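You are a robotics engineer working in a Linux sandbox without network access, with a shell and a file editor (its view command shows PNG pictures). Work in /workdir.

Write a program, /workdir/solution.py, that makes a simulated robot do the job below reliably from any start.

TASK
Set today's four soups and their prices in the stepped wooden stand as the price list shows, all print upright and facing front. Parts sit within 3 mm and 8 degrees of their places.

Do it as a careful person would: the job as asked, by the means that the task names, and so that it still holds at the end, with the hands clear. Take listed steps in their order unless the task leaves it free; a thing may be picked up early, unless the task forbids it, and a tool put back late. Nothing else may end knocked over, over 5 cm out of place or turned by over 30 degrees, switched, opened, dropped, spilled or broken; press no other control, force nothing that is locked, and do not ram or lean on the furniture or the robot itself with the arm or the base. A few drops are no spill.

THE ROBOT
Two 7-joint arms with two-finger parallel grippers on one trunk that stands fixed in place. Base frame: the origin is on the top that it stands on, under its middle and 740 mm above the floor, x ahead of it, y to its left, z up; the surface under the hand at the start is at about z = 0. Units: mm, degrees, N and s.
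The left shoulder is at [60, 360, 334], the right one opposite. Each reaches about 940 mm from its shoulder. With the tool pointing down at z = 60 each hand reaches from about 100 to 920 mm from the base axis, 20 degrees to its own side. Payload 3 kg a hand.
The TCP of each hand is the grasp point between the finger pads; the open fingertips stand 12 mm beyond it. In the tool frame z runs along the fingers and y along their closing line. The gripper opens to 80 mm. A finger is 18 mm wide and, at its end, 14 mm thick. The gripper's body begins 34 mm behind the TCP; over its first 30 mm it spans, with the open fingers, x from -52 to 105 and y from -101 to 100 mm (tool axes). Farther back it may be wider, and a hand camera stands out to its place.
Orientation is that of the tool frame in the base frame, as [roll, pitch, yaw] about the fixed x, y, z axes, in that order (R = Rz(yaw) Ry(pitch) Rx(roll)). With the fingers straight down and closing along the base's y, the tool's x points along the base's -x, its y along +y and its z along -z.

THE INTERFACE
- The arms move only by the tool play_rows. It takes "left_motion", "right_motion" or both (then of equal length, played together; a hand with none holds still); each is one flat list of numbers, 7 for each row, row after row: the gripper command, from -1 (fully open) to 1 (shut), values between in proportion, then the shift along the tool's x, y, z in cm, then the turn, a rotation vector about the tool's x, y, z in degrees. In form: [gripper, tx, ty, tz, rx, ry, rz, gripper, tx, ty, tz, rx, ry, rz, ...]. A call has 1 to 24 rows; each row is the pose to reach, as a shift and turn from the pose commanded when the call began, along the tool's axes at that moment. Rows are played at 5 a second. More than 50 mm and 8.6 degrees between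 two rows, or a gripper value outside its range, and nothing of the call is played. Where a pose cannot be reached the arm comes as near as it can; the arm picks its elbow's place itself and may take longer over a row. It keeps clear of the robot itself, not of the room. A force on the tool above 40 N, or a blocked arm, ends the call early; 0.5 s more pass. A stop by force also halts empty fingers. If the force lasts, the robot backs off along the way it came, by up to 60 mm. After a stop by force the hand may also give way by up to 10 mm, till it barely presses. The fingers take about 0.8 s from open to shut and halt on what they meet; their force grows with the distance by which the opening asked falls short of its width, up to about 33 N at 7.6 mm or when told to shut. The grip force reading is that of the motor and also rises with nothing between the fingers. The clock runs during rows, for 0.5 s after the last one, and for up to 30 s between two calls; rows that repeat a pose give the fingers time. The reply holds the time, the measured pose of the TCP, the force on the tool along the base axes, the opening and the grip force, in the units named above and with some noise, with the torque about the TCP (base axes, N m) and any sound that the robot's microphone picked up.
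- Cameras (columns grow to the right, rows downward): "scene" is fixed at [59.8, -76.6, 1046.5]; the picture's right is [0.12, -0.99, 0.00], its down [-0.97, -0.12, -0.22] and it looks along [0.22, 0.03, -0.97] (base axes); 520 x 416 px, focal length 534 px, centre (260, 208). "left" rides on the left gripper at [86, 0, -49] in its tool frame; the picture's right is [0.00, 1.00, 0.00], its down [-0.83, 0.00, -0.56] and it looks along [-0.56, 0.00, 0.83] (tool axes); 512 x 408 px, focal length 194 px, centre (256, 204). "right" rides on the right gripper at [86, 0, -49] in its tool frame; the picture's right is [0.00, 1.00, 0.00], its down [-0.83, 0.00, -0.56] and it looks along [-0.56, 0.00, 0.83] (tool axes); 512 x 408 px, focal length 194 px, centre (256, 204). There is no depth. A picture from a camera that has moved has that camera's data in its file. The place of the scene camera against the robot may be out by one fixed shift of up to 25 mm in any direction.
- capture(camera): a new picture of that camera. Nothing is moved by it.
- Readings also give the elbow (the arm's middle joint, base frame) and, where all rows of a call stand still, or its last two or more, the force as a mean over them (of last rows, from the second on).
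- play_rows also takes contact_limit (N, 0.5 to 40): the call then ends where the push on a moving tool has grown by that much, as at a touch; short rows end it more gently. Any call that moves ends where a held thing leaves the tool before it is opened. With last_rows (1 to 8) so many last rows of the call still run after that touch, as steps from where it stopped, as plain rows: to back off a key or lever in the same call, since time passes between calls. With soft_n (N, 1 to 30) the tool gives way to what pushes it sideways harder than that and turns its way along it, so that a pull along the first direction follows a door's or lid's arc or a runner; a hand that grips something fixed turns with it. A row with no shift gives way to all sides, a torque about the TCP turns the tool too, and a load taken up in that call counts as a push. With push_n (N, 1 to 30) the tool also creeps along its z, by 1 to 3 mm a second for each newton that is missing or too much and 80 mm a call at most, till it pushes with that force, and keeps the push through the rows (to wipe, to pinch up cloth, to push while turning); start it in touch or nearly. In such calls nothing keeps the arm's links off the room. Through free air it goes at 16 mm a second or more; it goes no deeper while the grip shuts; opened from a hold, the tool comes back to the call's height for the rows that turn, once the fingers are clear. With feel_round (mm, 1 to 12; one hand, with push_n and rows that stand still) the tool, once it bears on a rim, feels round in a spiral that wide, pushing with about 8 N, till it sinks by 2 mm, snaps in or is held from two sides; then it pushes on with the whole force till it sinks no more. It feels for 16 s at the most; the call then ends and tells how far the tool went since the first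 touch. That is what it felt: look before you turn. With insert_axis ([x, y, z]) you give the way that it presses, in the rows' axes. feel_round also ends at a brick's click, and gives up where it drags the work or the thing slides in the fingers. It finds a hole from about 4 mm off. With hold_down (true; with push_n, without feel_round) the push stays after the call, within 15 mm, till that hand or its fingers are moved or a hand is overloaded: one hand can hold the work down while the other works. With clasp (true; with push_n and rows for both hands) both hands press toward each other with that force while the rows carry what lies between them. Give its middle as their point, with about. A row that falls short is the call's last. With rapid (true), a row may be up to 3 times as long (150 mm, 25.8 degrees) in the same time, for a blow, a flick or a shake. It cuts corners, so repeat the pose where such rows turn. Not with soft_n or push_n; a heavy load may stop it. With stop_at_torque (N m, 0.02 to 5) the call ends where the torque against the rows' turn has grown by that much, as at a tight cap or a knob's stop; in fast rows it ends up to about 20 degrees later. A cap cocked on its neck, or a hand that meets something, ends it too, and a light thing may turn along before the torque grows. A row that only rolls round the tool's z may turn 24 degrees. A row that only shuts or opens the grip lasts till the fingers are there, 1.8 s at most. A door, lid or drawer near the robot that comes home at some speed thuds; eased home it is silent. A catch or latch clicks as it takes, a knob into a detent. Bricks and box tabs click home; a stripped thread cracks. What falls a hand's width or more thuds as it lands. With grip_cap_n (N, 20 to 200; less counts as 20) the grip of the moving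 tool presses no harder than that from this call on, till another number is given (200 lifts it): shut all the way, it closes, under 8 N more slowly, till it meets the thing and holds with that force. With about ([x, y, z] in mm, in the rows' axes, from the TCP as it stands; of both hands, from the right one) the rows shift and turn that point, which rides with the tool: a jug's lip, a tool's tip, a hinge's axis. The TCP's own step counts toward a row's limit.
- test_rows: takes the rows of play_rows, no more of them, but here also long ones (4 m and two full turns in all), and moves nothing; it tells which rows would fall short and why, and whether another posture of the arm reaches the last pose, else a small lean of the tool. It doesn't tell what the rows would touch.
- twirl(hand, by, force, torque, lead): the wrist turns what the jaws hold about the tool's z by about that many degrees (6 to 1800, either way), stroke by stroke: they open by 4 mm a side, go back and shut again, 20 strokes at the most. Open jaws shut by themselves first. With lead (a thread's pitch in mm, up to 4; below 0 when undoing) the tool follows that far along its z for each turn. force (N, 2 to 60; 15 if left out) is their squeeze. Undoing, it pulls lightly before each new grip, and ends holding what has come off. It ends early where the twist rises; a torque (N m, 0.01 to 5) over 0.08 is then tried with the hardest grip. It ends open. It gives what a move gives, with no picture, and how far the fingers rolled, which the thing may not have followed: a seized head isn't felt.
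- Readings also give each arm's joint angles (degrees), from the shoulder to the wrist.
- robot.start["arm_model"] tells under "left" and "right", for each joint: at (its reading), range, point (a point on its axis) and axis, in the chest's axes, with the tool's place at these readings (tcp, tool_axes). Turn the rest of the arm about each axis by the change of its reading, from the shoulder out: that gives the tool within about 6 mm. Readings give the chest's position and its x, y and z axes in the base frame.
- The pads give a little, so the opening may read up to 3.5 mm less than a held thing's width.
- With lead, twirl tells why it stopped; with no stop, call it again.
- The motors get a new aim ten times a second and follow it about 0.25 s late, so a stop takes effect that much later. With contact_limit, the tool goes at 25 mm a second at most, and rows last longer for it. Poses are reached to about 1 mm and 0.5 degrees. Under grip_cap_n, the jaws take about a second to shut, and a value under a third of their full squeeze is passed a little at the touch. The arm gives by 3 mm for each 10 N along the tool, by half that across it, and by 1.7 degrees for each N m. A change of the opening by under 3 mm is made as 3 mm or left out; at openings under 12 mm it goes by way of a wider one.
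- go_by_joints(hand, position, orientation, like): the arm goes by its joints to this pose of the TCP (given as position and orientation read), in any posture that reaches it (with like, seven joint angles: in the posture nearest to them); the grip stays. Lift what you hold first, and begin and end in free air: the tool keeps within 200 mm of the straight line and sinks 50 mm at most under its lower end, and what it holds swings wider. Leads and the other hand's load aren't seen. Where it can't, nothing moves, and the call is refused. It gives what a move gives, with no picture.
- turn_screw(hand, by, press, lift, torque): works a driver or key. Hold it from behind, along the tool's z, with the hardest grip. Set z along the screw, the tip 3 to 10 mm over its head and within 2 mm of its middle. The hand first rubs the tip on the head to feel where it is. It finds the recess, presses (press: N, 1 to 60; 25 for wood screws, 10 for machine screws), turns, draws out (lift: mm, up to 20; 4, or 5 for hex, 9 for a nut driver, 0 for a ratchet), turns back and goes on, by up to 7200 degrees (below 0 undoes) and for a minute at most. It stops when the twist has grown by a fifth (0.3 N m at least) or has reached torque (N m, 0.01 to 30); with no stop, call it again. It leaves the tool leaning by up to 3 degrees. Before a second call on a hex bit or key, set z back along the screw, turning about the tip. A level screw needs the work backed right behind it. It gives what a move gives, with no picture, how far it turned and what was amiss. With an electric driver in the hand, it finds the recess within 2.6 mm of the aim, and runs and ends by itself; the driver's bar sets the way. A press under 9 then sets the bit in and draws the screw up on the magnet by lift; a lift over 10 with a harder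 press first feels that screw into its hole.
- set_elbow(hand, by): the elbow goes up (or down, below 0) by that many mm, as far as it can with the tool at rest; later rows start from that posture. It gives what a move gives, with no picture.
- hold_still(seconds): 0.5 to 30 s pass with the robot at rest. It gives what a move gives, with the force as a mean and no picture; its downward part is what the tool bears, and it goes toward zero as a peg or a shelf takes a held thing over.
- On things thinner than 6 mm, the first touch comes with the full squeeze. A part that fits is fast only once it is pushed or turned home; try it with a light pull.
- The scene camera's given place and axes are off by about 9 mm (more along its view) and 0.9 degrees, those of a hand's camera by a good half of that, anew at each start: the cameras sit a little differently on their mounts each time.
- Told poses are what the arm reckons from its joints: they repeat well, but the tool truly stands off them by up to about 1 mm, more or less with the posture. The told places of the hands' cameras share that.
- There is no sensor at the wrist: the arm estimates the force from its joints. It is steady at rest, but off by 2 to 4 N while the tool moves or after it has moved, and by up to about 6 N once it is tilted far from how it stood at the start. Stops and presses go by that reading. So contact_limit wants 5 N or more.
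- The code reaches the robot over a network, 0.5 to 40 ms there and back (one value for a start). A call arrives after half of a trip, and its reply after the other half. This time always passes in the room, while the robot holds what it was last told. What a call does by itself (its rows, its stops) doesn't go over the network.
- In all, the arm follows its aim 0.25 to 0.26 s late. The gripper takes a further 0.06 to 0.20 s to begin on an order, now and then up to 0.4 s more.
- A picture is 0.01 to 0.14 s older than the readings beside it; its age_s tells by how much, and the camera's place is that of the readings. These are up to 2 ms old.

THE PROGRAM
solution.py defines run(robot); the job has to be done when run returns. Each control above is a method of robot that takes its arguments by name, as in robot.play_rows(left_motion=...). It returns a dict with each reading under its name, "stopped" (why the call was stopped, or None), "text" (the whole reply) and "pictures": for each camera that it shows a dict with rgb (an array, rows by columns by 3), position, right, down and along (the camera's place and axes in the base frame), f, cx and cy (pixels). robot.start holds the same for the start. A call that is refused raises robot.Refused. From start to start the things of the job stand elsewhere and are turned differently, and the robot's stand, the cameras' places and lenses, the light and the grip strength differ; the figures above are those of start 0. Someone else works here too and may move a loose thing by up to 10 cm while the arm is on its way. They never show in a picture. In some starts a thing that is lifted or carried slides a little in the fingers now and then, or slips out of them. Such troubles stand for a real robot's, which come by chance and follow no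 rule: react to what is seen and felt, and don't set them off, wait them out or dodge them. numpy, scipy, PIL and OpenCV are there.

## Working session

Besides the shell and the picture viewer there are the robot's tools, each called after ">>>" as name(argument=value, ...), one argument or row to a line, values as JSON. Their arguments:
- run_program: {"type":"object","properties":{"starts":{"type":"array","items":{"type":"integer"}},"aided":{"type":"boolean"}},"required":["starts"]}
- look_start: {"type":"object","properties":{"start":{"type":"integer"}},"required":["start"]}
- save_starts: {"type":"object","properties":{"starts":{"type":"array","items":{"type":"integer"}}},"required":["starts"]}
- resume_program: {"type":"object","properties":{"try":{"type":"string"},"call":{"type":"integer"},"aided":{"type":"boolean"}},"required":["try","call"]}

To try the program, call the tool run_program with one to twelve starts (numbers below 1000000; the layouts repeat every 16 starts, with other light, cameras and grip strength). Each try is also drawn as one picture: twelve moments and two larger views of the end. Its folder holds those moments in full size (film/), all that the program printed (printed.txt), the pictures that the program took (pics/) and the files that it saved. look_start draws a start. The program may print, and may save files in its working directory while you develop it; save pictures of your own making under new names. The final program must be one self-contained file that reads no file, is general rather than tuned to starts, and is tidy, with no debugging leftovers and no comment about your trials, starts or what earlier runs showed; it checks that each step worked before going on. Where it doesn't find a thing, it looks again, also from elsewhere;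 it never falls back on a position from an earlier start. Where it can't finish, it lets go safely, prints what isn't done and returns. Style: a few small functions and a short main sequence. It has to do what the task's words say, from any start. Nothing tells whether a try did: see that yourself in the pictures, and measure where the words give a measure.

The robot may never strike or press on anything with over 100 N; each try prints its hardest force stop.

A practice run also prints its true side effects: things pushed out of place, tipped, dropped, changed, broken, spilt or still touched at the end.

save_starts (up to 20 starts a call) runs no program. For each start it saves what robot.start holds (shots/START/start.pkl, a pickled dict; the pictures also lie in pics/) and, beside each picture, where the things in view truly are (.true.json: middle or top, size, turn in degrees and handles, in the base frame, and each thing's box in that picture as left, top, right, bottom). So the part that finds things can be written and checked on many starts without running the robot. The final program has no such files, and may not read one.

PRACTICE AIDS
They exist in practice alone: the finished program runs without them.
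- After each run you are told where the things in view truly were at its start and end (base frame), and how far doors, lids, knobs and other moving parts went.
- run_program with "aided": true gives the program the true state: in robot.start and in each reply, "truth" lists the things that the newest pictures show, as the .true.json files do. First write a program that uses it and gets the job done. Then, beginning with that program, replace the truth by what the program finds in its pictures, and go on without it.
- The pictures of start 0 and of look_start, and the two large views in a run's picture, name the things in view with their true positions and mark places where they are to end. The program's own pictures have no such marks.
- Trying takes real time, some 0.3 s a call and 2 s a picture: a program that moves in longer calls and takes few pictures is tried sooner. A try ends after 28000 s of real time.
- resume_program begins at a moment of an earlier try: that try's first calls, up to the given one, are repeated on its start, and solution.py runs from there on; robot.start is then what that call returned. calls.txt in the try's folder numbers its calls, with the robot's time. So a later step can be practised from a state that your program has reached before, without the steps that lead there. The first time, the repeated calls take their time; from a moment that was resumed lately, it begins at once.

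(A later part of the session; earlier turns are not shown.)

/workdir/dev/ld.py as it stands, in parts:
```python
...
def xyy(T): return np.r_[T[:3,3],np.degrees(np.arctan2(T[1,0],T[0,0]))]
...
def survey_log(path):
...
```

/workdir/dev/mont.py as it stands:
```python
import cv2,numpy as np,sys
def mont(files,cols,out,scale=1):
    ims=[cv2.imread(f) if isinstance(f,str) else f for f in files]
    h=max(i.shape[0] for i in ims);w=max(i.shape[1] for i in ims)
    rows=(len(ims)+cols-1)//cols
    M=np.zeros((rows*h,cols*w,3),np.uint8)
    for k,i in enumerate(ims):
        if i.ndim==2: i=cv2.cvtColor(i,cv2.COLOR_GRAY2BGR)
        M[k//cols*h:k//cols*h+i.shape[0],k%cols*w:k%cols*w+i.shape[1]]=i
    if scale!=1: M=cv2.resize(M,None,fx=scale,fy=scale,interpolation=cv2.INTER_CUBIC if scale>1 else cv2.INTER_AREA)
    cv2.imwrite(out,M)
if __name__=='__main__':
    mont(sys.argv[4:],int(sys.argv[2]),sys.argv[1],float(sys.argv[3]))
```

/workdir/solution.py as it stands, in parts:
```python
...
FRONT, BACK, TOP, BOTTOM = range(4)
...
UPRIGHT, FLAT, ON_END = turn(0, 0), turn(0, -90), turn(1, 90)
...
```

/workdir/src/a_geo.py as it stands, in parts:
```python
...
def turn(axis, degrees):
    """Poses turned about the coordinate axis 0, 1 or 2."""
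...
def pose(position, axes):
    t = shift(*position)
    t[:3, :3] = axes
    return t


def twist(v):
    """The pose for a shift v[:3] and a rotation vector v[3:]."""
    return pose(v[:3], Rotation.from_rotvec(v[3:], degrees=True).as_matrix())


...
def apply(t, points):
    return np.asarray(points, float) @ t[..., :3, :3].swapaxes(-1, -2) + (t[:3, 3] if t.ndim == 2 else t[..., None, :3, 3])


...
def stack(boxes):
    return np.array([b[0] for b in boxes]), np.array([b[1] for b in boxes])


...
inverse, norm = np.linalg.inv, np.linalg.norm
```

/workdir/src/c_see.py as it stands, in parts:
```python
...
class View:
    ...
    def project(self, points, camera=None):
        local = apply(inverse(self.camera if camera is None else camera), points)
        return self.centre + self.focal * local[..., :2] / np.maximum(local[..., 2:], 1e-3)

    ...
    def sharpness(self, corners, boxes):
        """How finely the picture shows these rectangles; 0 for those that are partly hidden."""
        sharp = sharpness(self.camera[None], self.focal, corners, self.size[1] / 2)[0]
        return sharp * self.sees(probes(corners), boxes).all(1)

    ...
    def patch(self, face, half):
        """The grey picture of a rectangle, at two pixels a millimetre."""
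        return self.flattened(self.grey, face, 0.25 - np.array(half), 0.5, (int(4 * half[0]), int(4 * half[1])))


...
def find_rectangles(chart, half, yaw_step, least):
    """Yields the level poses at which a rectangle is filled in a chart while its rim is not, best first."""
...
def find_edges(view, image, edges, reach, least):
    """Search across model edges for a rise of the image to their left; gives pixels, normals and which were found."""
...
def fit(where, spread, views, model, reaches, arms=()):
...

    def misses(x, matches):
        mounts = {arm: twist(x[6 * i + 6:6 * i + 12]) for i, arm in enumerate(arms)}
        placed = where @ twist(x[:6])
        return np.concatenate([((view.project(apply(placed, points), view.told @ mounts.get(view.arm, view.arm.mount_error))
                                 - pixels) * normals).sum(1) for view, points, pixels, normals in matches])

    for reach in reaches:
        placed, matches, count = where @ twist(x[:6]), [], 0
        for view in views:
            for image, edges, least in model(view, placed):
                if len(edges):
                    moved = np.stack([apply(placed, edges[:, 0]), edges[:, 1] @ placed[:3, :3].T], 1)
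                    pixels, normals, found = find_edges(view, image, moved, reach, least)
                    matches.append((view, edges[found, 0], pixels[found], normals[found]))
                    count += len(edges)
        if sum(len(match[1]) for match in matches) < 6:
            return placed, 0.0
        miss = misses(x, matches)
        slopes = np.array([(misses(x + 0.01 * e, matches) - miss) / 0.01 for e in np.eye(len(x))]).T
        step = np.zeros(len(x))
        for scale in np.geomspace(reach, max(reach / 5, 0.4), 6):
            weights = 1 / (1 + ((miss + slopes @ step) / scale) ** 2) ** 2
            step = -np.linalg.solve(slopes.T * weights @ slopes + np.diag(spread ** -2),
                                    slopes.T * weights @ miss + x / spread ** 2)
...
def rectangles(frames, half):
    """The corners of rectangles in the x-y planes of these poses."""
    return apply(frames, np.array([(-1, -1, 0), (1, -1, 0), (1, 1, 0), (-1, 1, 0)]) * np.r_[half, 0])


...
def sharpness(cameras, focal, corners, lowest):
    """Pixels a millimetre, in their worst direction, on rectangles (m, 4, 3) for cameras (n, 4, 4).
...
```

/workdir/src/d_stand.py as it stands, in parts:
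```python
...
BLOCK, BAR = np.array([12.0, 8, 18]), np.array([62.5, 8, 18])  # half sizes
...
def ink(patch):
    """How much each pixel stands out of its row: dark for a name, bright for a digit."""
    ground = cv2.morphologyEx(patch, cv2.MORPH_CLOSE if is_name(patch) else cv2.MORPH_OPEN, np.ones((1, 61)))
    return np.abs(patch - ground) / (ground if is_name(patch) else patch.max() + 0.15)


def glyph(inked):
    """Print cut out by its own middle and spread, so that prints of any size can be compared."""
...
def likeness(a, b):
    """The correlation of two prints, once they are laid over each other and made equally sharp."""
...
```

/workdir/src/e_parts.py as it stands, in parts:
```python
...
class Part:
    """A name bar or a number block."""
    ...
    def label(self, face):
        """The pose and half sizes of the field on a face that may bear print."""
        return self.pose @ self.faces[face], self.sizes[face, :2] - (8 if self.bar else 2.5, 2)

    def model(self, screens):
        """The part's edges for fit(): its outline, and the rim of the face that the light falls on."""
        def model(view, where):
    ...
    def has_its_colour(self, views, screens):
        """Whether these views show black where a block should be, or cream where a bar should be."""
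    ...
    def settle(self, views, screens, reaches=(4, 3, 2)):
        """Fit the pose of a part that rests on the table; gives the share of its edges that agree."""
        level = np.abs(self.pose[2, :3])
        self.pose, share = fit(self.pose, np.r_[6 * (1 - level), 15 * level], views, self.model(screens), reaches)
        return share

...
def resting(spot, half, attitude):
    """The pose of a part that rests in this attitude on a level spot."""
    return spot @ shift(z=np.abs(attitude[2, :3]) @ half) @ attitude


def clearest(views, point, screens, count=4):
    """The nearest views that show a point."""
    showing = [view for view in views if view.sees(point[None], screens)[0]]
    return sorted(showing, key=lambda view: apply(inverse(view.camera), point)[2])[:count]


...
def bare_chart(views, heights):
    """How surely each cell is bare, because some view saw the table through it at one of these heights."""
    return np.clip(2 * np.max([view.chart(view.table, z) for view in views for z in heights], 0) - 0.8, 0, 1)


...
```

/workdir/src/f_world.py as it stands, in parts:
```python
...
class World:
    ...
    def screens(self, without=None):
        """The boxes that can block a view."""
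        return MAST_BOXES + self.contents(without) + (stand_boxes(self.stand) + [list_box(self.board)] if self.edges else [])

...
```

```bash
cd /workdir && cat src/g_rig.py src/h_survey.py
```

```text
# ------------------------------------------------------------------ moving

DOWN = np.diag([-1.0, 1, -1, 1])
FINGER_ROW = 38  # the fingertips reach up to this row below a picture's middle
TRAVEL_GAP = 12.0


class Rig:
    """The robot with its latest readings, moved so that it keeps clear of what is known to be there."""

    def __init__(self, robot, world):
        self.robot, self.world, self.reading = robot, world, robot.start
        self.arms = [Arm(name, robot.start) for name in ("right", "left")]
        self.random = np.random.default_rng(0)

    def call(self, control, **arguments):
        try:
            self.reading = getattr(self.robot, control)(**arguments)
        except self.robot.Refused as refusal:
            raise NoWay(f"{control} was refused: {refusal}")
        return self.reading["stopped"]

    def other(self, arm):
        return self.arms[arm is self.arms[0]]

    def joints(self, arm):
        return np.array(self.reading[arm.name + "_joint angles"])

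    def tool(self, arm):
        return told_tool(self.reading, arm.name)

    def body(self, arm, q):
        """The balls around an arm in a posture."""
        return np.r_[arm.foot_balls, np.c_[arm.balls(arm.frames(q))[0], LINK_BALLS[:, 4]]]

    def scene(self, arm, boxes, hand, other_posture=None):
        """What an arm carries and what it has to avoid; the other arm rests unless its posture is given."""
        other = self.other(arm)
        q = other.rest if other_posture is None else other_posture
        boxes = boxes + arm.foot_boxes + other.foot_boxes + [(other.tool(q) @ where, half) for where, half in other.hand()]
        return SimpleNamespace(boxes=stack(boxes), balls=np.r_[MAST_BALLS, self.body(other, q)], hand=stack(hand))

    def hand_gaps(self, arm, tools, scene):
        """The room to spare around the hand at these tool poses."""
        poses, halves = tools[:, None] @ scene.hand[0], scene.hand[1]
        balls = np.r_[scene.balls, arm.foot_balls]
        to_balls = (point_gaps(balls[:, :3], poses, halves) - balls[:, 3:]).min((1, 2))
        return np.minimum(box_gaps(poses, halves, scene.boxes).min(1), to_balls)

    def link_gaps(self, arm, q, scene):
        """The room to spare around the arm's links in these postures."""
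        frames = arm.frames(q)
        middles, radii = arm.balls(frames), LINK_BALLS[:, 4]

        def to_balls(mine, others, sizes):
            return (norm(middles[:, mine, None] - others, axis=-1) - radii[mine, None] - sizes).min((1, 2))

        def to_hand(mine):
            gaps = point_gaps(middles[:, mine], frames[:, -1:] @ scene.hand[0], scene.hand[1])
            return (gaps - radii[mine, None]).min((1, 2))

        return np.min([(point_gaps(middles, *scene.boxes) - radii[:, None]).min((1, 2)),
                       to_balls(slice(None), scene.balls[:, :3], scene.balls[:, 3]) - 10,
                       to_balls(slice(11, None), arm.foot_balls[:, :3], arm.foot_balls[:, 3]),
                       to_balls(WRIST_BALLS, middles[:, None, UPPER_BALLS], radii[UPPER_BALLS]),
                       to_hand(UPPER_BALLS), to_hand(FORE_BALLS) + 10], 0)

    def gaps(self, arm, q, scene):
        return np.minimum(self.hand_gaps(arm, arm.frames(q)[:, -1], scene), self.link_gaps(arm, q, scene))

    def postures(self, arm, tool, scene, gap=TRAVEL_GAP):
        """The free postures for a tool pose, easiest first, with their costs."""
        q = arm.postures(tool)
        q = q[arm.slack(q).min(1) > 3]
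        if not len(q):
            return q, np.zeros(0)
        gaps = self.link_gaps(arm, q, scene)
        costs = arm.strain(q) + np.maximum(40 - gaps, 0)
        order = [i for i in np.argsort(costs) if gaps[i] > gap]
        return q[order], costs[order]

    def route(self, arm, goal, scene):
        """Postures to pass on a free way to the goal posture."""
        begin = self.joints(arm)
        need = min(TRAVEL_GAP, self.gaps(arm, [begin, goal], scene).min() - 0.5)

        def free(a, b):
            q = np.linspace(a, b, 3 + int(np.abs(b - a).max() / 3))
            return all(self.gaps(arm, q[first::4], scene).min() > need for first in (2, 0, 1, 3) if first < len(q))

        def raised(q):
            paths = [arm.follow(q, shift(z=z) @ arm.tool(q)) for z in (70, 150)]
            return [path[-1] for path in paths if path is not None]

        if free(begin, goal):
            return [goal]
        trees = [(begin, [])], [(goal, [goal])]
        seeds = raised(begin) + raised(goal) + [(begin + goal) / 2 + [0, -20, 0, -10, 0, 0, 0]]
        for count in range(400):
            spread = 10 + count / 6
            q = seeds[count] if count < len(seeds) else self.random.normal(
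                begin + (goal - begin) * self.random.uniform() + [0, -15, 0, -15, 0, 0, 0], spread)
            if arm.slack(q).min() < 3 or self.gaps(arm, q, scene)[0] <= need:
                continue
            joined = [next((way + [q] for end, way in sorted(tree, key=lambda node: norm(node[0] - q))[:2]
                            if free(end, q)), None) for tree in trees]
            if all(joined):
                way = [begin] + joined[0] + joined[1][-2::-1]
                for i in range(len(way) - 2, 0, -1):
                    if free(way[i - 1], way[i + 1]):
                        del way[i]
                return way[1:]
            for tree, way in zip(trees, joined):
                if way:
                    tree.append((q, way))
        raise NoWay(f"no free way for the {arm.name} arm")

    def hop(self, arm, a, b):
        """Go by the joints from posture a to b, in legs that keep the tool near a straight line."""
        places = arm.frames(np.linspace(a, b, 9))[:, -1, :3, 3]
        bow = norm(places - np.linspace(places[0], places[-1], 9), axis=1).max()
        if bow > 140 or places[:, 2].min() < places[::8, 2].min() - 35:
            self.hop(arm, a, (a + b) / 2)
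            return self.hop(arm, (a + b) / 2, b)
        tool = arm.tool(b)
        stopped = self.call("go_by_joints", hand=arm.name, position=tool[:3, 3].tolist(), like=b.tolist(),
                            orientation=Rotation.from_matrix(tool[:3, :3]).as_euler("xyz", degrees=True).tolist())
        if stopped:
            raise Trouble(stopped)

    def travel(self, arm, goal):
        """Bring the arm through free air into a posture, after the other one has made room."""
        other = self.other(arm)
        if goal is not arm.rest:
            self.rest(other)
        for q in self.route(arm, goal, self.scene(arm, self.world.hazards(), arm.hand(), self.joints(other))):
            self.hop(arm, self.joints(arm), q)

    def rest(self, arm):
        if norm(self.tool(arm)[:3, 3] - arm.tool(arm.rest)[:3, 3]) > 30:
            self.travel(arm, arm.rest)

    def rows(self, arm, goal, stride):
        way = between(self.tool(arm), goal)
        count = int(min(24, np.ceil(max(norm(way[:3]) / stride, norm(way[3:]) / 6, 1))))
        return [value for part in np.linspace(0, 1, count + 1)[1:]
                for value in (arm.command, *(way[:3] * part / 10).tolist(), *(way[3:] * part).tolist())]

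    def slide(self, arm, goal, stride=30.0, **limits):
        """Move the tool straight to a pose; tells why it was stopped, if it was."""
        return self.call("play_rows", **{arm.name + "_motion": self.rows(arm, goal, stride)}, **limits)

    def can_slide(self, arm, goal):
        reply = self.robot.test_rows(**{arm.name + "_motion": self.rows(arm, goal, 30.0)})
        return "fall short" not in reply["text"]

    def grip(self, arm, opening):
        arm.command = float(1 - opening / 40)
        self.call("play_rows", **{arm.name + "_motion": [arm.command, 0, 0, 0, 0, 0, 0] * 2})
        arm.opening = self.reading[arm.name + "_opening"]

    def picture(self, arm):
        shot = self.robot.capture(camera=arm.name)["pictures"][arm.name]
        return View(shot, arm, self.tool(arm), np.concatenate([MAST_BALLS] + [self.body(a, self.joints(a)) for a in self.arms]))

    def viewpoints(self, arm, corners, worth, heading):
        """Free postures from which a hand's camera sees these rectangles, as (worth of the view, posture)."""
        stride = 1 + len(corners) // 20
        q, cameras = arm.lookouts[::stride], arm.lookout_tools[::stride] @ arm.mount @ arm.mount_error
        sharp = np.concatenate([sharpness(some, arm.focal, corners, FINGER_ROW) for some in np.array_split(cameras, 8)])
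        liking = 1 / (1 + arm.strain(q) / 1000 + np.abs(q - self.joints(arm)).sum(1) / 2000)
        for view in self.world.views:
            liking[norm(cameras[:, :3, 3] - view.camera[:3, 3], axis=1) < 40] *= 0.5
        if heading is not None:
            liking *= cameras[:, :3, 0] @ turn(2, heading)[:3, 0] > 0.75
        bounds, screens = worth(sharp) * liking, self.world.screens() + arm.foot_boxes + self.other(arm).foot_boxes
        scene, found = self.scene(arm, self.world.hazards(), arm.hand()), [(0, None)]
        for batch in np.array_split(np.argsort(-bounds), len(q) // 50):
            if bounds[batch[0]] * 0.9 <= max(value for value, _ in found):
                break
            for i in batch[self.gaps(arm, q[batch], scene) > TRAVEL_GAP + 2]:
                points, load = probes(corners), [(arm.tool(q[i]) @ where, half) for where, half in arm.hand()[HAND_BOXES:]]
                blocked = hidden(cameras[i, :3, 3], points.reshape(-1, 3), screens + load, np.r_[scene.balls, self.body(arm, q[i])])
                found.append((worth(sharp[i] * ~blocked.reshape(len(points), -1).any(1)) * liking[i], q[i]))
        return found[1:]

    def look(self, corners, worth, least=0.0, arms=None, heading=None):
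        """Take and keep the picture of these rectangles that is worth most, if one is worth more than least."""
        options = [(value, arm, q) for arm in arms or self.arms for value, q in self.viewpoints(arm, corners, worth, heading)]
        for value, arm, q in sorted(options, key=lambda option: -option[0])[:4]:
            if value > least:
                try:
                    self.travel(arm, q)
                except NoWay:
                    continue
                self.world.views.append(self.picture(arm))
                return self.world.views[-1]


# ------------------------------------------------------------------ looking around

def gain(have, need):
    """The worth of a view: how much nearer it brings rectangles to being seen as finely as needed."""
    before = np.minimum(np.array(have) / need, 1) ** 2
    return lambda sharp: np.maximum(np.minimum(sharp / need, 1) ** 2 - before, 0).sum(-1)


def cover(rig, corners, need, count, least, arms=None):
    """Take up to count pictures, so that these rectangles are seen as finely as needed."""
    for _ in range(count if len(corners) else 0):
        have = np.max([view.sharpness(corners, rig.world.screens()) for view in rig.world.views] + [0 * corners[:, 0, 0]], 0)
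        if not rig.look(corners, gain(have, need), least, arms):
            return


def table_patches(spots, half):
    return rectangles(np.array([shift(x, y, 18) for x, y in spots]).reshape(-1, 4, 4), (half, half))


def overlook(rig):
    """Take a few pictures of the whole table with each hand."""
    for arm in rig.arms:
        side = np.sign(arm.shoulder[1])
        cover(rig, table_patches(itertools.product(range(30, 720, 95), side * np.arange(-100, 720, 100)), 5), 0.4, 3, 2, [arm])


def calibrate(rig):
    """Fit the stand and the cameras' mounts together, in close pictures from all sides."""
    world = rig.world
    corners = rectangles(world.stand @ shift(z=50), STAND_HALF + 15)[None]
    for arm, heading in itertools.product(rig.arms, range(0, 360, 90)):
        rig.look(corners, gain([0], 1.0), 0.1, [arm], heading)
    for pockets, reaches in ((False, [12, 8, 5, 3]), (True, [2, 2, 2])):
        world.stand, share = fit(world.stand, [20, 20, 0, 0, 0, 5], world.views, stand_model(pockets=pockets), reaches, rig.arms)
    print("stand", share)
    if share < 0.7:
        raise Trouble("the stand was not seen clearly")


def study_list(rig):
    """Read the price list from close by."""
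    world = rig.world
    for _ in range(3):
        view = rig.look(rectangles(world.board @ shift(y=135, z=5), (215, 115))[None], gain([0], 1.2))
        if view:
            board, share = fit(find_list(world.views), [20, 15, 20, 2, 5, 3], [view], list_model, [12, 8, 5, 3, 2, 2])
            print("list", share)
            if share > 0.65:
                world.board, world.wanted = board, read_list(view, board)
                return
    raise Trouble("the price list could not be read")


def take_stock(rig):
    """List the parts that the pictures show; those that stand as before keep what is known of them."""
    world, known = rig.world, rig.world.parts
    world.parts = []
    for part in find_parts(world.views, world.screens()):
        same = [old for old in known if old.half is part.half and old.sharp[BACK] and coincide(old, part)]
        world.parts.append(same[0] if same else part)
    for part in world.parts:
        part.study(world.views, world.screens(part))


def coincide(a, b):
    way = inverse(a.pose) @ b.pose
    return norm(way[:3, 3]) < 6 and np.abs(np.diag(way)).min() > 0.94


def read_parts(rig):
    """Look at the parts' fronts until all are legible or no viewpoint shows more."""
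    world = rig.world
    for _ in range(30):
        faces = [face for part in world.parts for face in part.unread()]
        view = faces and rig.look(np.array([face[0] for face in faces]), gain([face[1] for face in faces], LEGIBLE * 1.1), 0.1)
        if not view:
            return
        for part in list(world.parts):
            screens = world.screens(part)
            if view in clearest(world.views, part.pose[:3, 3], screens):
                if not part.has_its_colour([view], screens):
                    world.parts.remove(part)
                    continue
                part.refit(world.views, screens)
                part.study(world.views, screens)


def survey(rig):
    """Find and read the loose parts, and chart whatever else takes up room on the table."""
    world = rig.world
    take_stock(rig)
    spots = [(low + high) / 2 for low, high in tiles(world.unexplained(rig.arms), 30)]
    cover(rig, table_patches([spot for spot in spots if spot[0] < world.edges[0] - 150], 6), 0.7, 6, 0.5)
    take_stock(rig)
    read_parts(rig)
    world.clutter = [box(*np.transpose(tile), (0, PROP_HEIGHT)) for tile in tiles(world.unexplained(rig.arms), 50)]


def get_bearings(rig):
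    """Raise the hands, and find the stand, the list and the table's edges."""
    world, rows = rig.world, [float(value) for k in range(1, 5) for value in (-1, 2 * k, 0, -4 * k, 0, 0, 0)]
    rig.call("play_rows", left_motion=rows, right_motion=rows)
    overlook(rig)
    rig.look(rectangles(shift(560) @ turn(2, -90) @ turn(0, LIST_LEAN) @ shift(y=150), (330, 150))[None], gain([0], 1.0))
    world.stand, world.board = find_stand(world.views, bare_chart(world.views, (3, 13))), find_list(world.views)
    if world.stand is None or world.board is None:
        raise Trouble("the stand or the price list was not found")
    world.measure_table()
    calibrate(rig)
    study_list(rig)
    world.measure_table()
```

```bash
cd /workdir && cat dev/ld.py dev/hook_survey.py dev/t18.py
```

```text
import sys,glob,pickle,time; sys.path.insert(0,'/workdir/dev')
import numpy as np,cv2
from mont import mont
np.set_printoptions(suppress=True,precision=2,linewidth=170)
def load_src():
    import types
    m=types.ModuleType('m'); 
    for f in sorted(glob.glob('/workdir/src/*.py')): exec(compile(open(f).read(),f,'exec'),m.__dict__)
    return m
m=load_src(); globals().update({k:v for k,v in m.__dict__.items() if not k.startswith('__')})
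def data(path):
    d=pickle.load(open(path,'rb')); arms={h:Arm(h,d['start']) for h in('left','right')}; V=[]
    for s in d['log']:
        if s['name']!='scene':
            b=np.r_[MAST_BALLS,arms['left'].foot_balls,arms['right'].foot_balls]
            v=View(s,arms[s['name']],s['tool'],b); v.tag=s['tag']; v.raw=s['rgb']; V.append(v)
    return d,arms,V
def tpose(t): return shift(*t['centre'])@turn(2,t['yaw'])
def xyy(T): return np.r_[T[:3,3],np.degrees(np.arctan2(T[1,0],T[0,0]))]
def rectv(v,T,w,h,s,img=None):
    a,b=np.meshgrid((np.arange(int(w*s))+.5)/s-w/2,h/2-(np.arange(int(h*s))+.5)/s)
    p=v.project(apply(T,np.stack([a,b,0*a],-1))).astype(np.float32)
    return cv2.remap(v.raw[...,::-1].copy() if img is None else img,p[...,0],p[...,1],cv2.INTER_CUBIC)
def cached(s):
    d,arms,V=data(f'/workdir/runs/006_start{s}/log.pkl'); T,me=pickle.load(open('/workdir/dev/cal.pkl','rb'))[s]
    for h in arms: arms[h].mount_error=me[h]
    return d,arms,V,T
def survey_log(path):
    d=pickle.load(open(path+'/log.pkl','rb'))
    class R: start=d['start']
    w=World(); rig=Rig(R,w); A={a.name:a for a in rig.arms}
    for h in A: A[h].mount_error=d['mounts'][h]
    for s in d['shots']:
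        A[s['name']].opening=s['opening']
        v=View(s,A[s['name']],s['tool'],np.concatenate([MAST_BALLS]+[rig.body(a,q) for a,q in zip(rig.arms,s['q'])])); v.raw=s['rgb']; w.views.append(v)
    for a in rig.arms: a.opening=80.
    w.stand,w.board,w.edges,w.clutter,w.wanted=[d[k] for k in('stand','board','edges','clutter','wanted')]
    for bar,P,sh,pr in d['parts']:
        p=Part(BAR if bar else BLOCK,P); p.sharp,p.print=sh,pr; w.parts.append(p)
    return d,rig,w
def draw_world(w,truth=(),bg=None):
    if bg is None: bg=bare_chart(w.views,(3,13))
    im=cv2.cvtColor(np.uint8(60+195*bg.T[::-1,::-1]).copy(),cv2.COLOR_GRAY2BGR)
    px=lambda p:np.int32(np.c_[799-(p[:,1]+800)/2,449-(p[:,0]+100)/2])
    def dr(b,c):
        pts=apply(b[0],b[1]*np.array(list(m.itertools.product((-1,1),repeat=3)))); cv2.polylines(im,[cv2.convexHull(px(pts))],True,c,1)
    for b in w.clutter: dr(b,(255,120,0))
    for p in w.parts:
        dr(p.box,(0,160,0)); a=px(apply(p.pose,[(0,0,0),(0,-30,0)])); cv2.line(im,tuple(map(int,a[0])),tuple(map(int,a[1])),(0,0,255))
        cv2.putText(im,'%.1f'%p.sharp[0],tuple(map(int,a[0]+(8,-6))),0,.35,(200,0,200))
    return im

import pickle, time
def run(robot):
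    t0=time.process_time(); world=World(); rig=Rig(robot,world); shots=[]; truth={}
    oc=robot.capture
    class R:
        Refused=robot.Refused; start=robot.start
        def __getattr__(s,k): return getattr(robot,k)
        def capture(s,camera):
            r=robot.capture(camera=camera); a=[a for a in rig.arms if a.name==camera][0]
            shots.append(dict(r['pictures'][camera],name=camera,tool=rig.tool(a),q=[rig.joints(x) for x in rig.arms],opening=a.opening))
            for t in r.get('truth',[]): truth[t['name'],tuple(t['centre'])]=t
            return r
    rig.robot=R()
    try:
        get_bearings(rig); n=len(shots); survey(rig)
        print('pics',n,len(shots),'parts',len(world.parts),'edges',np.round(world.edges),'clutter',len(world.clutter),'sharp',np.sort([p.sharp[0] for p in world.parts])[:6].round(2),'cpu',round(time.process_time()-t0),'t',rig.reading['time'])
    finally:
        pickle.dump(dict(shots=shots,truth=list(truth.values()),start=dict(robot.start),stand=world.stand,board=world.board,edges=world.edges,clutter=world.clutter,wanted=world.wanted,
            mounts={a.name:a.mount_error for a in rig.arms},parts=[(p.bar,p.pose,p.sharp,p.print) for p in world.parts]),open('log.pkl','wb'))
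from ld import *
ims=[]
for r in sys.argv[1:]:
    d,rig,w=survey_log('/workdir/runs/'+r); allv=w.views; w.views=allv[:21]; w.parts=[]; rest=allv[21:]
    take_stock(rig); print(r,'found',len(w.parts))
    for v in rest:
        w.views.append(v)
        for part in list(w.parts):
            screens = w.screens(part)
            if v in clearest(w.views, part.pose[:3, 3], screens):
                if not part.has_its_colour([v], screens):
                    pts=apply(part.pose, np.array(list(m.itertools.product((-0.6, 0, 0.6), repeat=3))) * part.half); px=v.project(pts[v.sees(pts,screens)])
                    print('colour',xyy(part.pose),len(px),np.median(v.sample(v.green,px)).round(2),np.median(v.sample(v.shade,px)).round(2))
                part.refit(w.views, screens); part.study(w.views, screens)
    w.clutter=[box(*np.transpose(t), (0, 60)) for t in tiles(w.unexplained(rig.arms), 50)]; ims.append(draw_world(w))
mont(ims,2,'a.png')
```

```bash
cd /workdir && cat dev/t19.py dev/mont.py; ls runs; ls shots | head; ls runs/007_start32 | head; python3 - <<'E'
import pickle
d=pickle.load(open('/workdir/runs/007_start32/log.pkl','rb'))
for t in d['truth']: print(str(t)[:220])
E
```

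```text
from ld import *
ims=[]
for r,spots in(('007_start32',[(493,-247),(517,-345),(446,-334)]),('007_start33',[(208,-306)])):
    d,rig,w=survey_log('/workdir/runs/'+r); w.views=w.views[:21]; w.parts=[]; scr=w.screens()
    disc=cv2.getStructuringElement(cv2.MORPH_ELLIPSE, (27, 27))
    small = cv2.morphologyEx(1 - bare_chart(w.views, (3,18,33)), cv2.MORPH_TOPHAT, disc)
    C=list(find_rectangles(small,(13,9),15,0.2))
    for s in spots:
        c,sc=min(C,key=lambda c:norm(c[0][:2,3]-s)); p,sh=best_part(c,BLOCK,w.views,scr); V=clearest(w.views,p.pose[:3,3],scr)
        print(s,xyy(c),round(sc,2),xyy(p.pose),round(sh,2),p.has_its_colour(V,scr),[round(apply(inverse(v.camera),p.pose[:3,3])[2]) for v in V])
        for v in V:
            px=v.project(p.pose[:3,3]); im=cv2.getRectSubPix(v.raw[...,::-1].copy(),(50,50),tuple(map(float,px))); im=cv2.resize(im,None,fx=4,fy=4,interpolation=cv2.INTER_CUBIC)
            for _,e,_ in p.model(scr)(v,p.pose):
                for q in v.project(apply(p.pose,e[:,0])): cv2.circle(im,tuple(np.int32((q-px+25)*4)),1,(0,0,255),-1)
            ims.append(im)
mont(ims,8,'a.png')
import cv2,numpy as np,sys
def mont(files,cols,out,scale=1):
    ims=[cv2.imread(f) if isinstance(f,str) else f for f in files]
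    h=max(i.shape[0] for i in ims);w=max(i.shape[1] for i in ims)
    rows=(len(ims)+cols-1)//cols
    M=np.zeros((rows*h,cols*w,3),np.uint8)
    for k,i in enumerate(ims):
        if i.ndim==2: i=cv2.cvtColor(i,cv2.COLOR_GRAY2BGR)
        M[k//cols*h:k//cols*h+i.shape[0],k%cols*w:k%cols*w+i.shape[1]]=i
    if scale!=1: M=cv2.resize(M,None,fx=scale,fy=scale,interpolation=cv2.INTER_CUBIC if scale>1 else cv2.INTER_AREA)
    cv2.imwrite(out,M)
if __name__=='__main__':
    mont(sys.argv[4:],int(sys.argv[2]),sys.argv[1],float(sys.argv[3]))
002_start1
003_start0
004_start0
005_start0
006_start16
006_start17
006_start18
006_start19
006_start20
006_start21
006_start22
006_start23
007_start32
007_start33
0
1
10
11
12
13
14
15
2
3
calls.txt
film
film.png
log.pkl
pics
printed.txt
solution.py
{'name': 'price stand', 'centre': [237.0, -7.0, 44.0], 'size': [302.0, 200.0, 88.0], 'yaw': -177.0, 'tilt': 0, 'foot_top_z': [0.0, 88.0]}
{'name': 'number one block', 'centre': [113.0, -455.0, 18.0], 'size': [24.0, 16.0, 36.0], 'yaw': 66.0, 'tilt': 0, 'foot_top_z': [0.0, 36.0]}
{'name': 'number two block', 'centre': [88.0, -213.0, 18.0], 'size': [24.0, 16.0, 36.0], 'yaw': -111.0, 'tilt': 0, 'foot_top_z': [0.0, 36.0]}
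{'name': 'number nine block', 'centre': [517.0, -345.0, 18.0], 'size': [24.0, 16.0, 36.0], 'yaw': 124.0, 'tilt': 0, 'foot_top_z': [0.0, 36.0]}
{'name': 'number nine block', 'centre': [358.0, -356.0, 18.0], 'size': [24.0, 16.0, 36.0], 'yaw': 164.0, 'tilt': 0, 'foot_top_z': [0.0, 36.0]}
{'name': 'tomato basil name bar', 'centre': [294.0, 262.0, 18.0], 'size': [125.0, 16.0, 36.0], 'yaw': -88.0, 'tilt': 0, 'foot_top_z': [0.0, 36.0]}
{'name': 'number eight block', 'centre': [381.0, -169.0, 18.0], 'size': [24.0, 16.0, 36.0], 'yaw': -57.0, 'tilt': 0, 'foot_top_z': [0.0, 36.0]}
{'name': 'number four block', 'centre': [327.0, -277.0, 18.0], 'size': [24.0, 16.0, 36.0], 'yaw': 93.0, 'tilt': 0, 'foot_top_z': [0.0, 36.0]}
{'name': 'number nine block', 'centre': [446.0, -334.0, 18.0], 'size': [24.0, 16.0, 36.0], 'yaw': -149.0, 'tilt': 0, 'foot_top_z': [0.0, 36.0]}
{'name': 'tortilla name bar', 'centre': [508.0, 236.0, 18.0], 'size': [125.0, 16.0, 36.0], 'yaw': -30.0, 'tilt': 0, 'foot_top_z': [0.0, 36.0]}
{'name': 'number one block', 'centre': [493.0, -247.0, 18.0], 'size': [24.0, 16.0, 36.0], 'yaw': -114.0, 'tilt': 0, 'foot_top_z': [0.0, 36.0]}
{'name': 'number zero block', 'centre': [324.0, -160.0, 18.0], 'size': [24.0, 16.0, 36.0], 'yaw': -66.0, 'tilt': 0, 'foot_top_z': [0.0, 36.0]}
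{'name': 'number four block', 'centre': [218.0, -274.0, 18.0], 'size': [24.0, 16.0, 36.0], 'yaw': -86.0, 'tilt': 0, 'foot_top_z': [0.0, 36.0]}
{'name': 'number nine block', 'centre': [217.0, -232.0, 18.0], 'size': [24.0, 16.0, 36.0], 'yaw': -82.0, 'tilt': 0, 'foot_top_z': [0.0, 36.0]}
{'name': 'black bean name bar', 'centre': [461.0, 16.0, 18.0], 'size': [125.0, 16.0, 36.0], 'yaw': -57.0, 'tilt': 0, 'foot_top_z': [0.0, 36.0]}
{'name': 'number nine block', 'centre': [372.0, -313.0, 18.0], 'size': [24.0, 16.0, 36.0], 'yaw': -168.0, 'tilt': 0, 'foot_top_z': [0.0, 36.0]}
{'name': 'clam chowder name bar', 'centre': [150.0, 207.0, 18.0], 'size': [125.0, 16.0, 36.0], 'yaw': 81.0, 'tilt': 0, 'foot_top_z': [0.0, 36.0]}
{'name': 'number four block', 'centre': [438.0, -129.0, 18.0], 'size': [24.0, 16.0, 36.0], 'yaw': -130.0, 'tilt': 0, 'foot_top_z': [0.0, 36.0]}
```

View /workdir/start0/pics/000_scene.png

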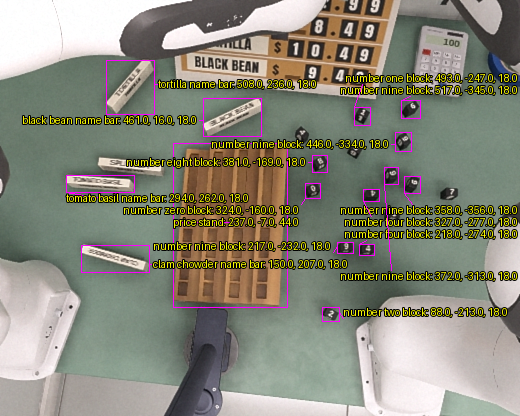

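```bash
cd /workdir && cat > dev/t20.py <<'E'
from ld import *
import itertools
def bp(spot,half,views,screens,yaws,reaches):
    views, fits = clearest(views, spot[:3, 3] + [0, 0, 16], screens), []
    for attitude, yaw in itertools.product((UPRIGHT, FLAT, ON_END), yaws):
        part = Part(half, resting(spot @ turn(2, yaw), half, attitude))
        fits.append((part, part.settle(views, screens,reaches)))
    return max(fits, key=lambda pair: pair[1])
for r in sys.argv[1:]:
    d,rig,w=survey_log('/workdir/runs/'+r); w.views=w.views[:21]; w.parts=[]; scr=w.screens()
    disc=cv2.getStructuringElement(cv2.MORPH_ELLIPSE, (27, 27))
    small = cv2.morphologyEx(1 - bare_chart(w.views, (3,18,33)), cv2.MORPH_TOPHAT, disc)
    C=list(find_rectangles(small,(13,9),15,0.45))
    T=[t for t in d['truth'] if 'block' in t['name']]
    for yaws,reaches in (((0,90),(4,3,2)),((0,45,90,135),(4,3,2)),((0,90),(7,5,3,2)),((0,60,120),(6,4,3,2)),((0,45,90,135),(6,4,3,2))):
        t0=time.time(); out=[]
        for t in T:
            c,sc=min(C,key=lambda c:norm(c[0][:2,3]-t['centre'][:2]))
            p,sh=bp(c,BLOCK,w.views,scr,yaws,reaches)
            e=xyy(p.pose); up=abs(p.pose[2,2])>.9
            out.append('%.2f%s'%(sh,'' if up and norm(e[:2]-t['centre'][:2])<2.5 and abs((e[3]-t['yaw']+90)%180-90)<5 else '!'))
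        print(yaws,reaches,' '.join(out),'%.1fs'%(time.time()-t0))
E
cd dev && python3 t20.py 007_start32 007_start33 | cut -c1-250
```

```text
(0, 90) (4, 3, 2) 0.85 0.82 0.50! 0.75 0.66 0.76 0.34! 0.40! 0.71 0.74! 0.86 0.69 0.80 1.7s
(0, 45, 90, 135) (4, 3, 2) 0.85 0.86 0.73 0.75 0.66 0.76 0.61 0.78 0.72 0.74! 0.86 0.69 0.80 3.3s
(0, 90) (7, 5, 3, 2) 0.82 0.82 0.48! 0.75 0.62! 0.75 0.55! 0.75 0.72 0.74! 0.85 0.69 0.81 2.2s
(0, 60, 120) (6, 4, 3, 2) 0.83 0.86 0.72 0.75 0.62 0.75 0.61 0.79 0.72 0.74! 0.85 0.69 0.80 3.3s
(0, 45, 90, 135) (6, 4, 3, 2) 0.83 0.86 0.74 0.75 0.62 0.75 0.60 0.77 0.72 0.74! 0.85 0.69 0.80 4.5s
(0, 90) (4, 3, 2) 0.75 0.60! 0.88 0.87 0.88 0.88 0.45! 0.88 0.86 0.78! 0.89 1.4s
(0, 45, 90, 135) (4, 3, 2) 0.75 0.82 0.92 0.87 0.88 0.89 0.94 0.88 0.86 0.89 0.89 2.9s
(0, 90) (7, 5, 3, 2) 0.75 0.79 0.87 0.86 0.88 0.89 0.94 0.88 0.86 0.87 0.89 1.9s
(0, 60, 120) (6, 4, 3, 2) 0.75 0.83 0.87 0.86 0.88 0.90 0.94 0.88 0.86 0.88 0.89 2.8s
(0, 45, 90, 135) (6, 4, 3, 2) 0.76 0.82 0.91 0.86 0.88 0.90 0.95 0.88 0.88 0.88 0.92 3.9s
```

```bash
cd /workdir && cat > dev/t21.py <<'E'
from ld import *
import itertools
exec(open('t20.py').read().split('for r in sys')[0])
ims=[]
for r,spots in(('007_start32',[(218,-274),(446,-334),(381,-169),(517,-345)]),):
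    d,rig,w=survey_log('/workdir/runs/'+r); w.views=w.views[:21]; w.parts=[]; scr=w.screens()
    disc=cv2.getStructuringElement(cv2.MORPH_ELLIPSE, (27, 27))
    small = cv2.morphologyEx(1 - bare_chart(w.views, (3,18,33)), cv2.MORPH_TOPHAT, disc)
    C=list(find_rectangles(small,(13,9),15,0.2))
    for s in spots:
        c,sc=min(C,key=lambda c:norm(c[0][:2,3]-s)); p,sh=bp(c,BLOCK,w.views,scr,(0,60,120),(6,4,3,2)); V=clearest(w.views,p.pose[:3,3],scr)
        print(s,xyy(c),round(sc,2),xyy(p.pose),p.pose[2,:3],round(sh,2),p.has_its_colour(V,scr),[round(apply(inverse(v.camera),p.pose[:3,3])[2]) for v in V])
        for v in V:
            px=v.project(p.pose[:3,3]); im=cv2.getRectSubPix(v.raw[...,::-1].copy(),(60,60),tuple(map(float,px))); im=cv2.resize(im,None,fx=4,fy=4,interpolation=cv2.INTER_CUBIC)
            for _,e,_ in p.model(scr)(v,p.pose):
                for q in v.project(apply(p.pose,e[:,0])): cv2.circle(im,tuple(np.int32((q-px+30)*4)),1,(0,0,255),-1)
            ims.append(im)
mont(ims,4,'a.png')
E
cd dev && python3 t21.py | cut -c1-250
```

```text
(218, -274) [ 218. -272.    0.   90.] 0.91 [ 216.97 -273.71   18.     87.52] [0. 0. 1.] 0.74 True [189, 227, 254, 256]
(446, -334) [ 446. -334.    0.    0.] 0.76 [ 445.2  -332.74   18.     31.94] [0. 0. 1.] 0.61 True [129, 215, 261, 312]
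(381, -169) [ 382. -170.    0.  135.] 0.78 [ 382.17 -169.26   18.    118.06] [0. 0. 1.] 0.62 True [207, 224, 282, 342]
(517, -345) [ 518. -346.    0.   90.] 0.68 [ 516.81 -346.11   18.    124.23] [-0. -0.  1.] 0.72 True [94, 262, 419, 472]
```

View /workdir/dev/a.png

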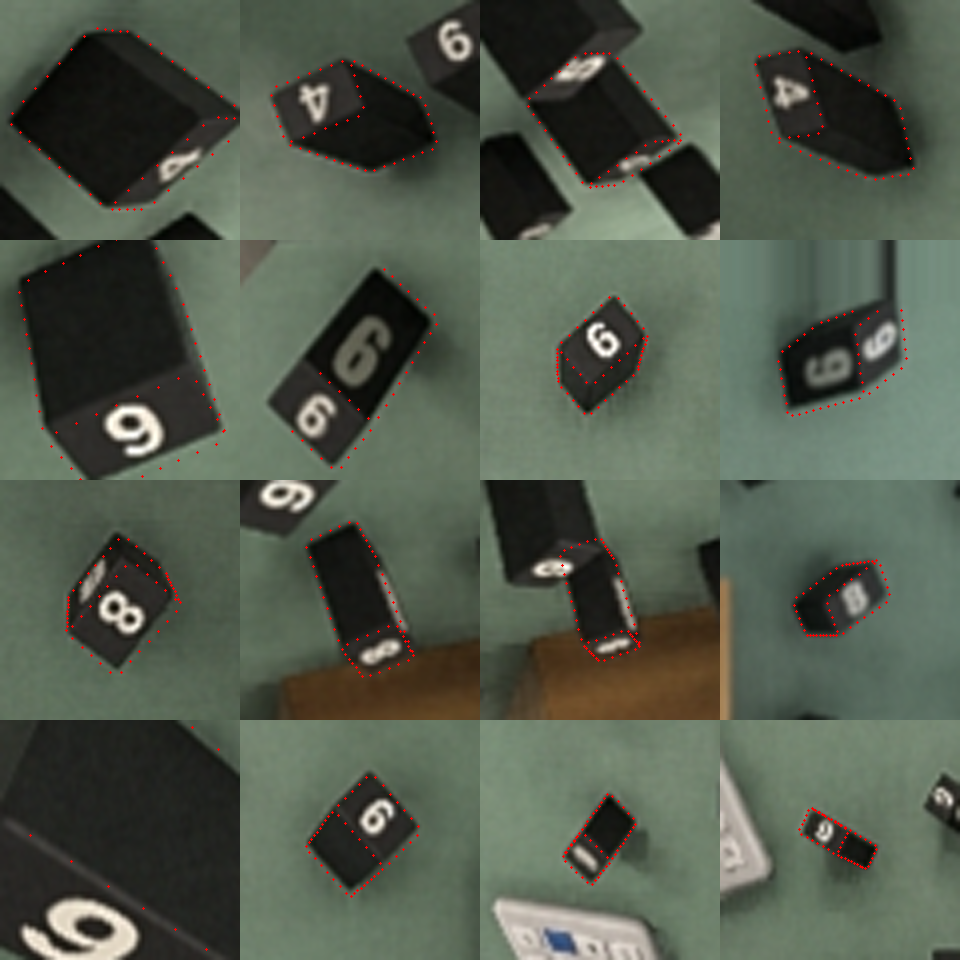

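```bash
cd /workdir && python3 - <<'E'
import re
p='src/c_see.py'; s=open(p).read()
old=s[s.index("    def misses(x, matches):"):s.index("        if sum(len(match[1])")]
new='''    def misses(x, matches):
        mounts = {arm: twist(x[6 * i + 6:6 * i + 12]) for i, arm in enumerate(arms)}
        placed = where @ twist(x[:6])
        return np.concatenate([((view.project(apply(placed, points), view.told @ mounts.get(view.arm, view.arm.mount_error))
                                 - pixels) * normals).sum(1) for view, points, pixels, normals in matches])

    for reach in reaches:
        placed, matches, count = where @ twist(x[:6]), [], 0
        for view in views:
            zoom = np.clip(view.focal / apply(inverse(view.camera), placed[:3, 3])[2], 1, 2)
            for image, edges, least in model(view, placed):
                if len(edges):
                    moved = np.stack([apply(placed, edges[:, 0]), edges[:, 1] @ placed[:3, :3].T], 1)
                    pixels, normals, found = find_edges(view, image, moved, round(reach * zoom), least)
                    matches.append((view, edges[found, 0], pixels[found], normals[found] / zoom))
                    count += len(edges)
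'''
s=s.replace(old,new); open(p,'w').write(s)
E
cd dev && python3 t20.py 007_start32 007_start33 | cut -c1-250
```

```text
(0, 90) (4, 3, 2) 0.85 0.82 0.58! 0.77 0.66 0.81 0.56! 0.41! 0.71 0.74! 0.86 0.77 0.80 1.7s
(0, 45, 90, 135) (4, 3, 2) 0.85 0.86 0.83 0.77 0.66 0.81 0.66 0.84 0.72 0.74! 0.86 0.77 0.80 3.4s
(0, 90) (7, 5, 3, 2) 0.82 0.82 0.83 0.78 0.62! 0.81 0.64 0.83 0.72 0.74! 0.85 0.78 0.81 2.2s
(0, 60, 120) (6, 4, 3, 2) 0.83 0.86 0.83 0.78 0.62 0.74 0.67 0.74 0.72 0.74! 0.85 0.78 0.80 3.3s
(0, 45, 90, 135) (6, 4, 3, 2) 0.83 0.86 0.83 0.78 0.62 0.74 0.66 0.84 0.72 0.74! 0.85 0.78 0.80 4.1s
(0, 90) (4, 3, 2) 0.84 0.60! 0.88 0.87 0.88 0.88 0.45! 0.92 0.86 0.78! 0.90 1.4s
(0, 45, 90, 135) (4, 3, 2) 0.84 0.82 0.92 0.87 0.88 0.89 0.94 0.92 0.86 0.89 0.90 2.9s
(0, 90) (7, 5, 3, 2) 0.85 0.79 0.87 0.86 0.88 0.89 0.94 0.92 0.86 0.87 0.90 1.9s
(0, 60, 120) (6, 4, 3, 2) 0.81 0.83 0.87 0.86 0.88 0.90 0.94 0.92 0.86 0.88 0.90 2.8s
(0, 45, 90, 135) (6, 4, 3, 2) 0.83 0.82 0.91 0.86 0.88 0.90 0.95 0.92 0.88 0.88 0.93 3.9s
```

```bash
cd /workdir && cat > dev/t22.py <<'E'
from ld import *
ims=[]
for r in sys.argv[1:]:
    d,rig,w=survey_log('/workdir/runs/'+r); W=[(k,g) for k,g in w.wanted.items()]
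    txt={(3,1):'1',(3,2):'2',(3,3):'9',(2,2):'8',(2,3):'4',(1,2):'0',(0,0):'BB',(1,0):'TO',(2,0):'TB',(3,0):'CC'}
    for p in w.parts:
        face,half=p.label(TOP); half=p.sizes[TOP,:2]-(3 if p.bar else 2.5,1.0)
        sh=[v.sharpness(rectangles(face,half)[None],w.screens(p))[0] for v in w.views]; v=w.views[np.argmax(sh)]
        a=Part(p.half,p.pose); a.settle([v],w.screens(p),(2,2)); pa=v.patch(a.label(TOP)[0],half); g=glyph(ink(pa))
        L=sorted([(round(likeness(g,w.wanted[k]),3),t) for k,t in txt.items()],reverse=True)[:2]
        F=sorted([(round(likeness(p.print,w.wanted[k]),3),t) for k,t in txt.items()],reverse=True)[:1] if p.print is not None else None
        print(round(max(sh),2),[(float(a),b) for a,b in L],F and F[0][1])
        if not p.bar: ims.append(cv2.resize(np.uint8(255*np.clip(g[::-1],0,1)),None,fx=3,fy=3))
    ims+= [cv2.resize(np.uint8(255*np.clip(w.wanted[k][::-1],0,1)),None,fx=3,fy=3) for k in txt if k[1]]
mont(ims,14,'a.png')
E
cd dev && python3 t22.py 007_start33 | cut -c1-250
```

```text
0.83 [(0.602, 'CC'), (0.585, 'BB')] TB
1.26 [(0.866, 'TO'), (0.477, 'TB')] TO
1.21 [(0.733, 'CC'), (0.478, 'TB')] TO
0.95 [(0.574, 'BB'), (0.549, 'TO')] TO
1.19 [(0.896, 'BB'), (0.524, 'CC')] BB
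1.24 [(0.836, '0'), (0.742, '9')] 0
1.41 [(0.82, '2'), (0.672, '1')] 2
1.22 [(0.854, '4'), (0.738, '0')] 4
0.85 [(0.888, '9'), (0.858, '0')] 9
1.54 [(0.892, '1'), (0.756, '2')] 1
2.02 [(0.8, '4'), (0.649, '0')] 4
0.95 [(0.894, '9'), (0.868, '0')] 9
0.84 [(0.92, '9'), (0.888, '0')] 8
0.84 [(0.883, '9'), (0.862, '0')] 9
0.93 [(0.814, '1'), (0.758, '2')] 1
1.02 [(0.851, '4'), (0.722, '0')] None
0.86 [(0.97, '2'), (0.831, '8')] 2
```

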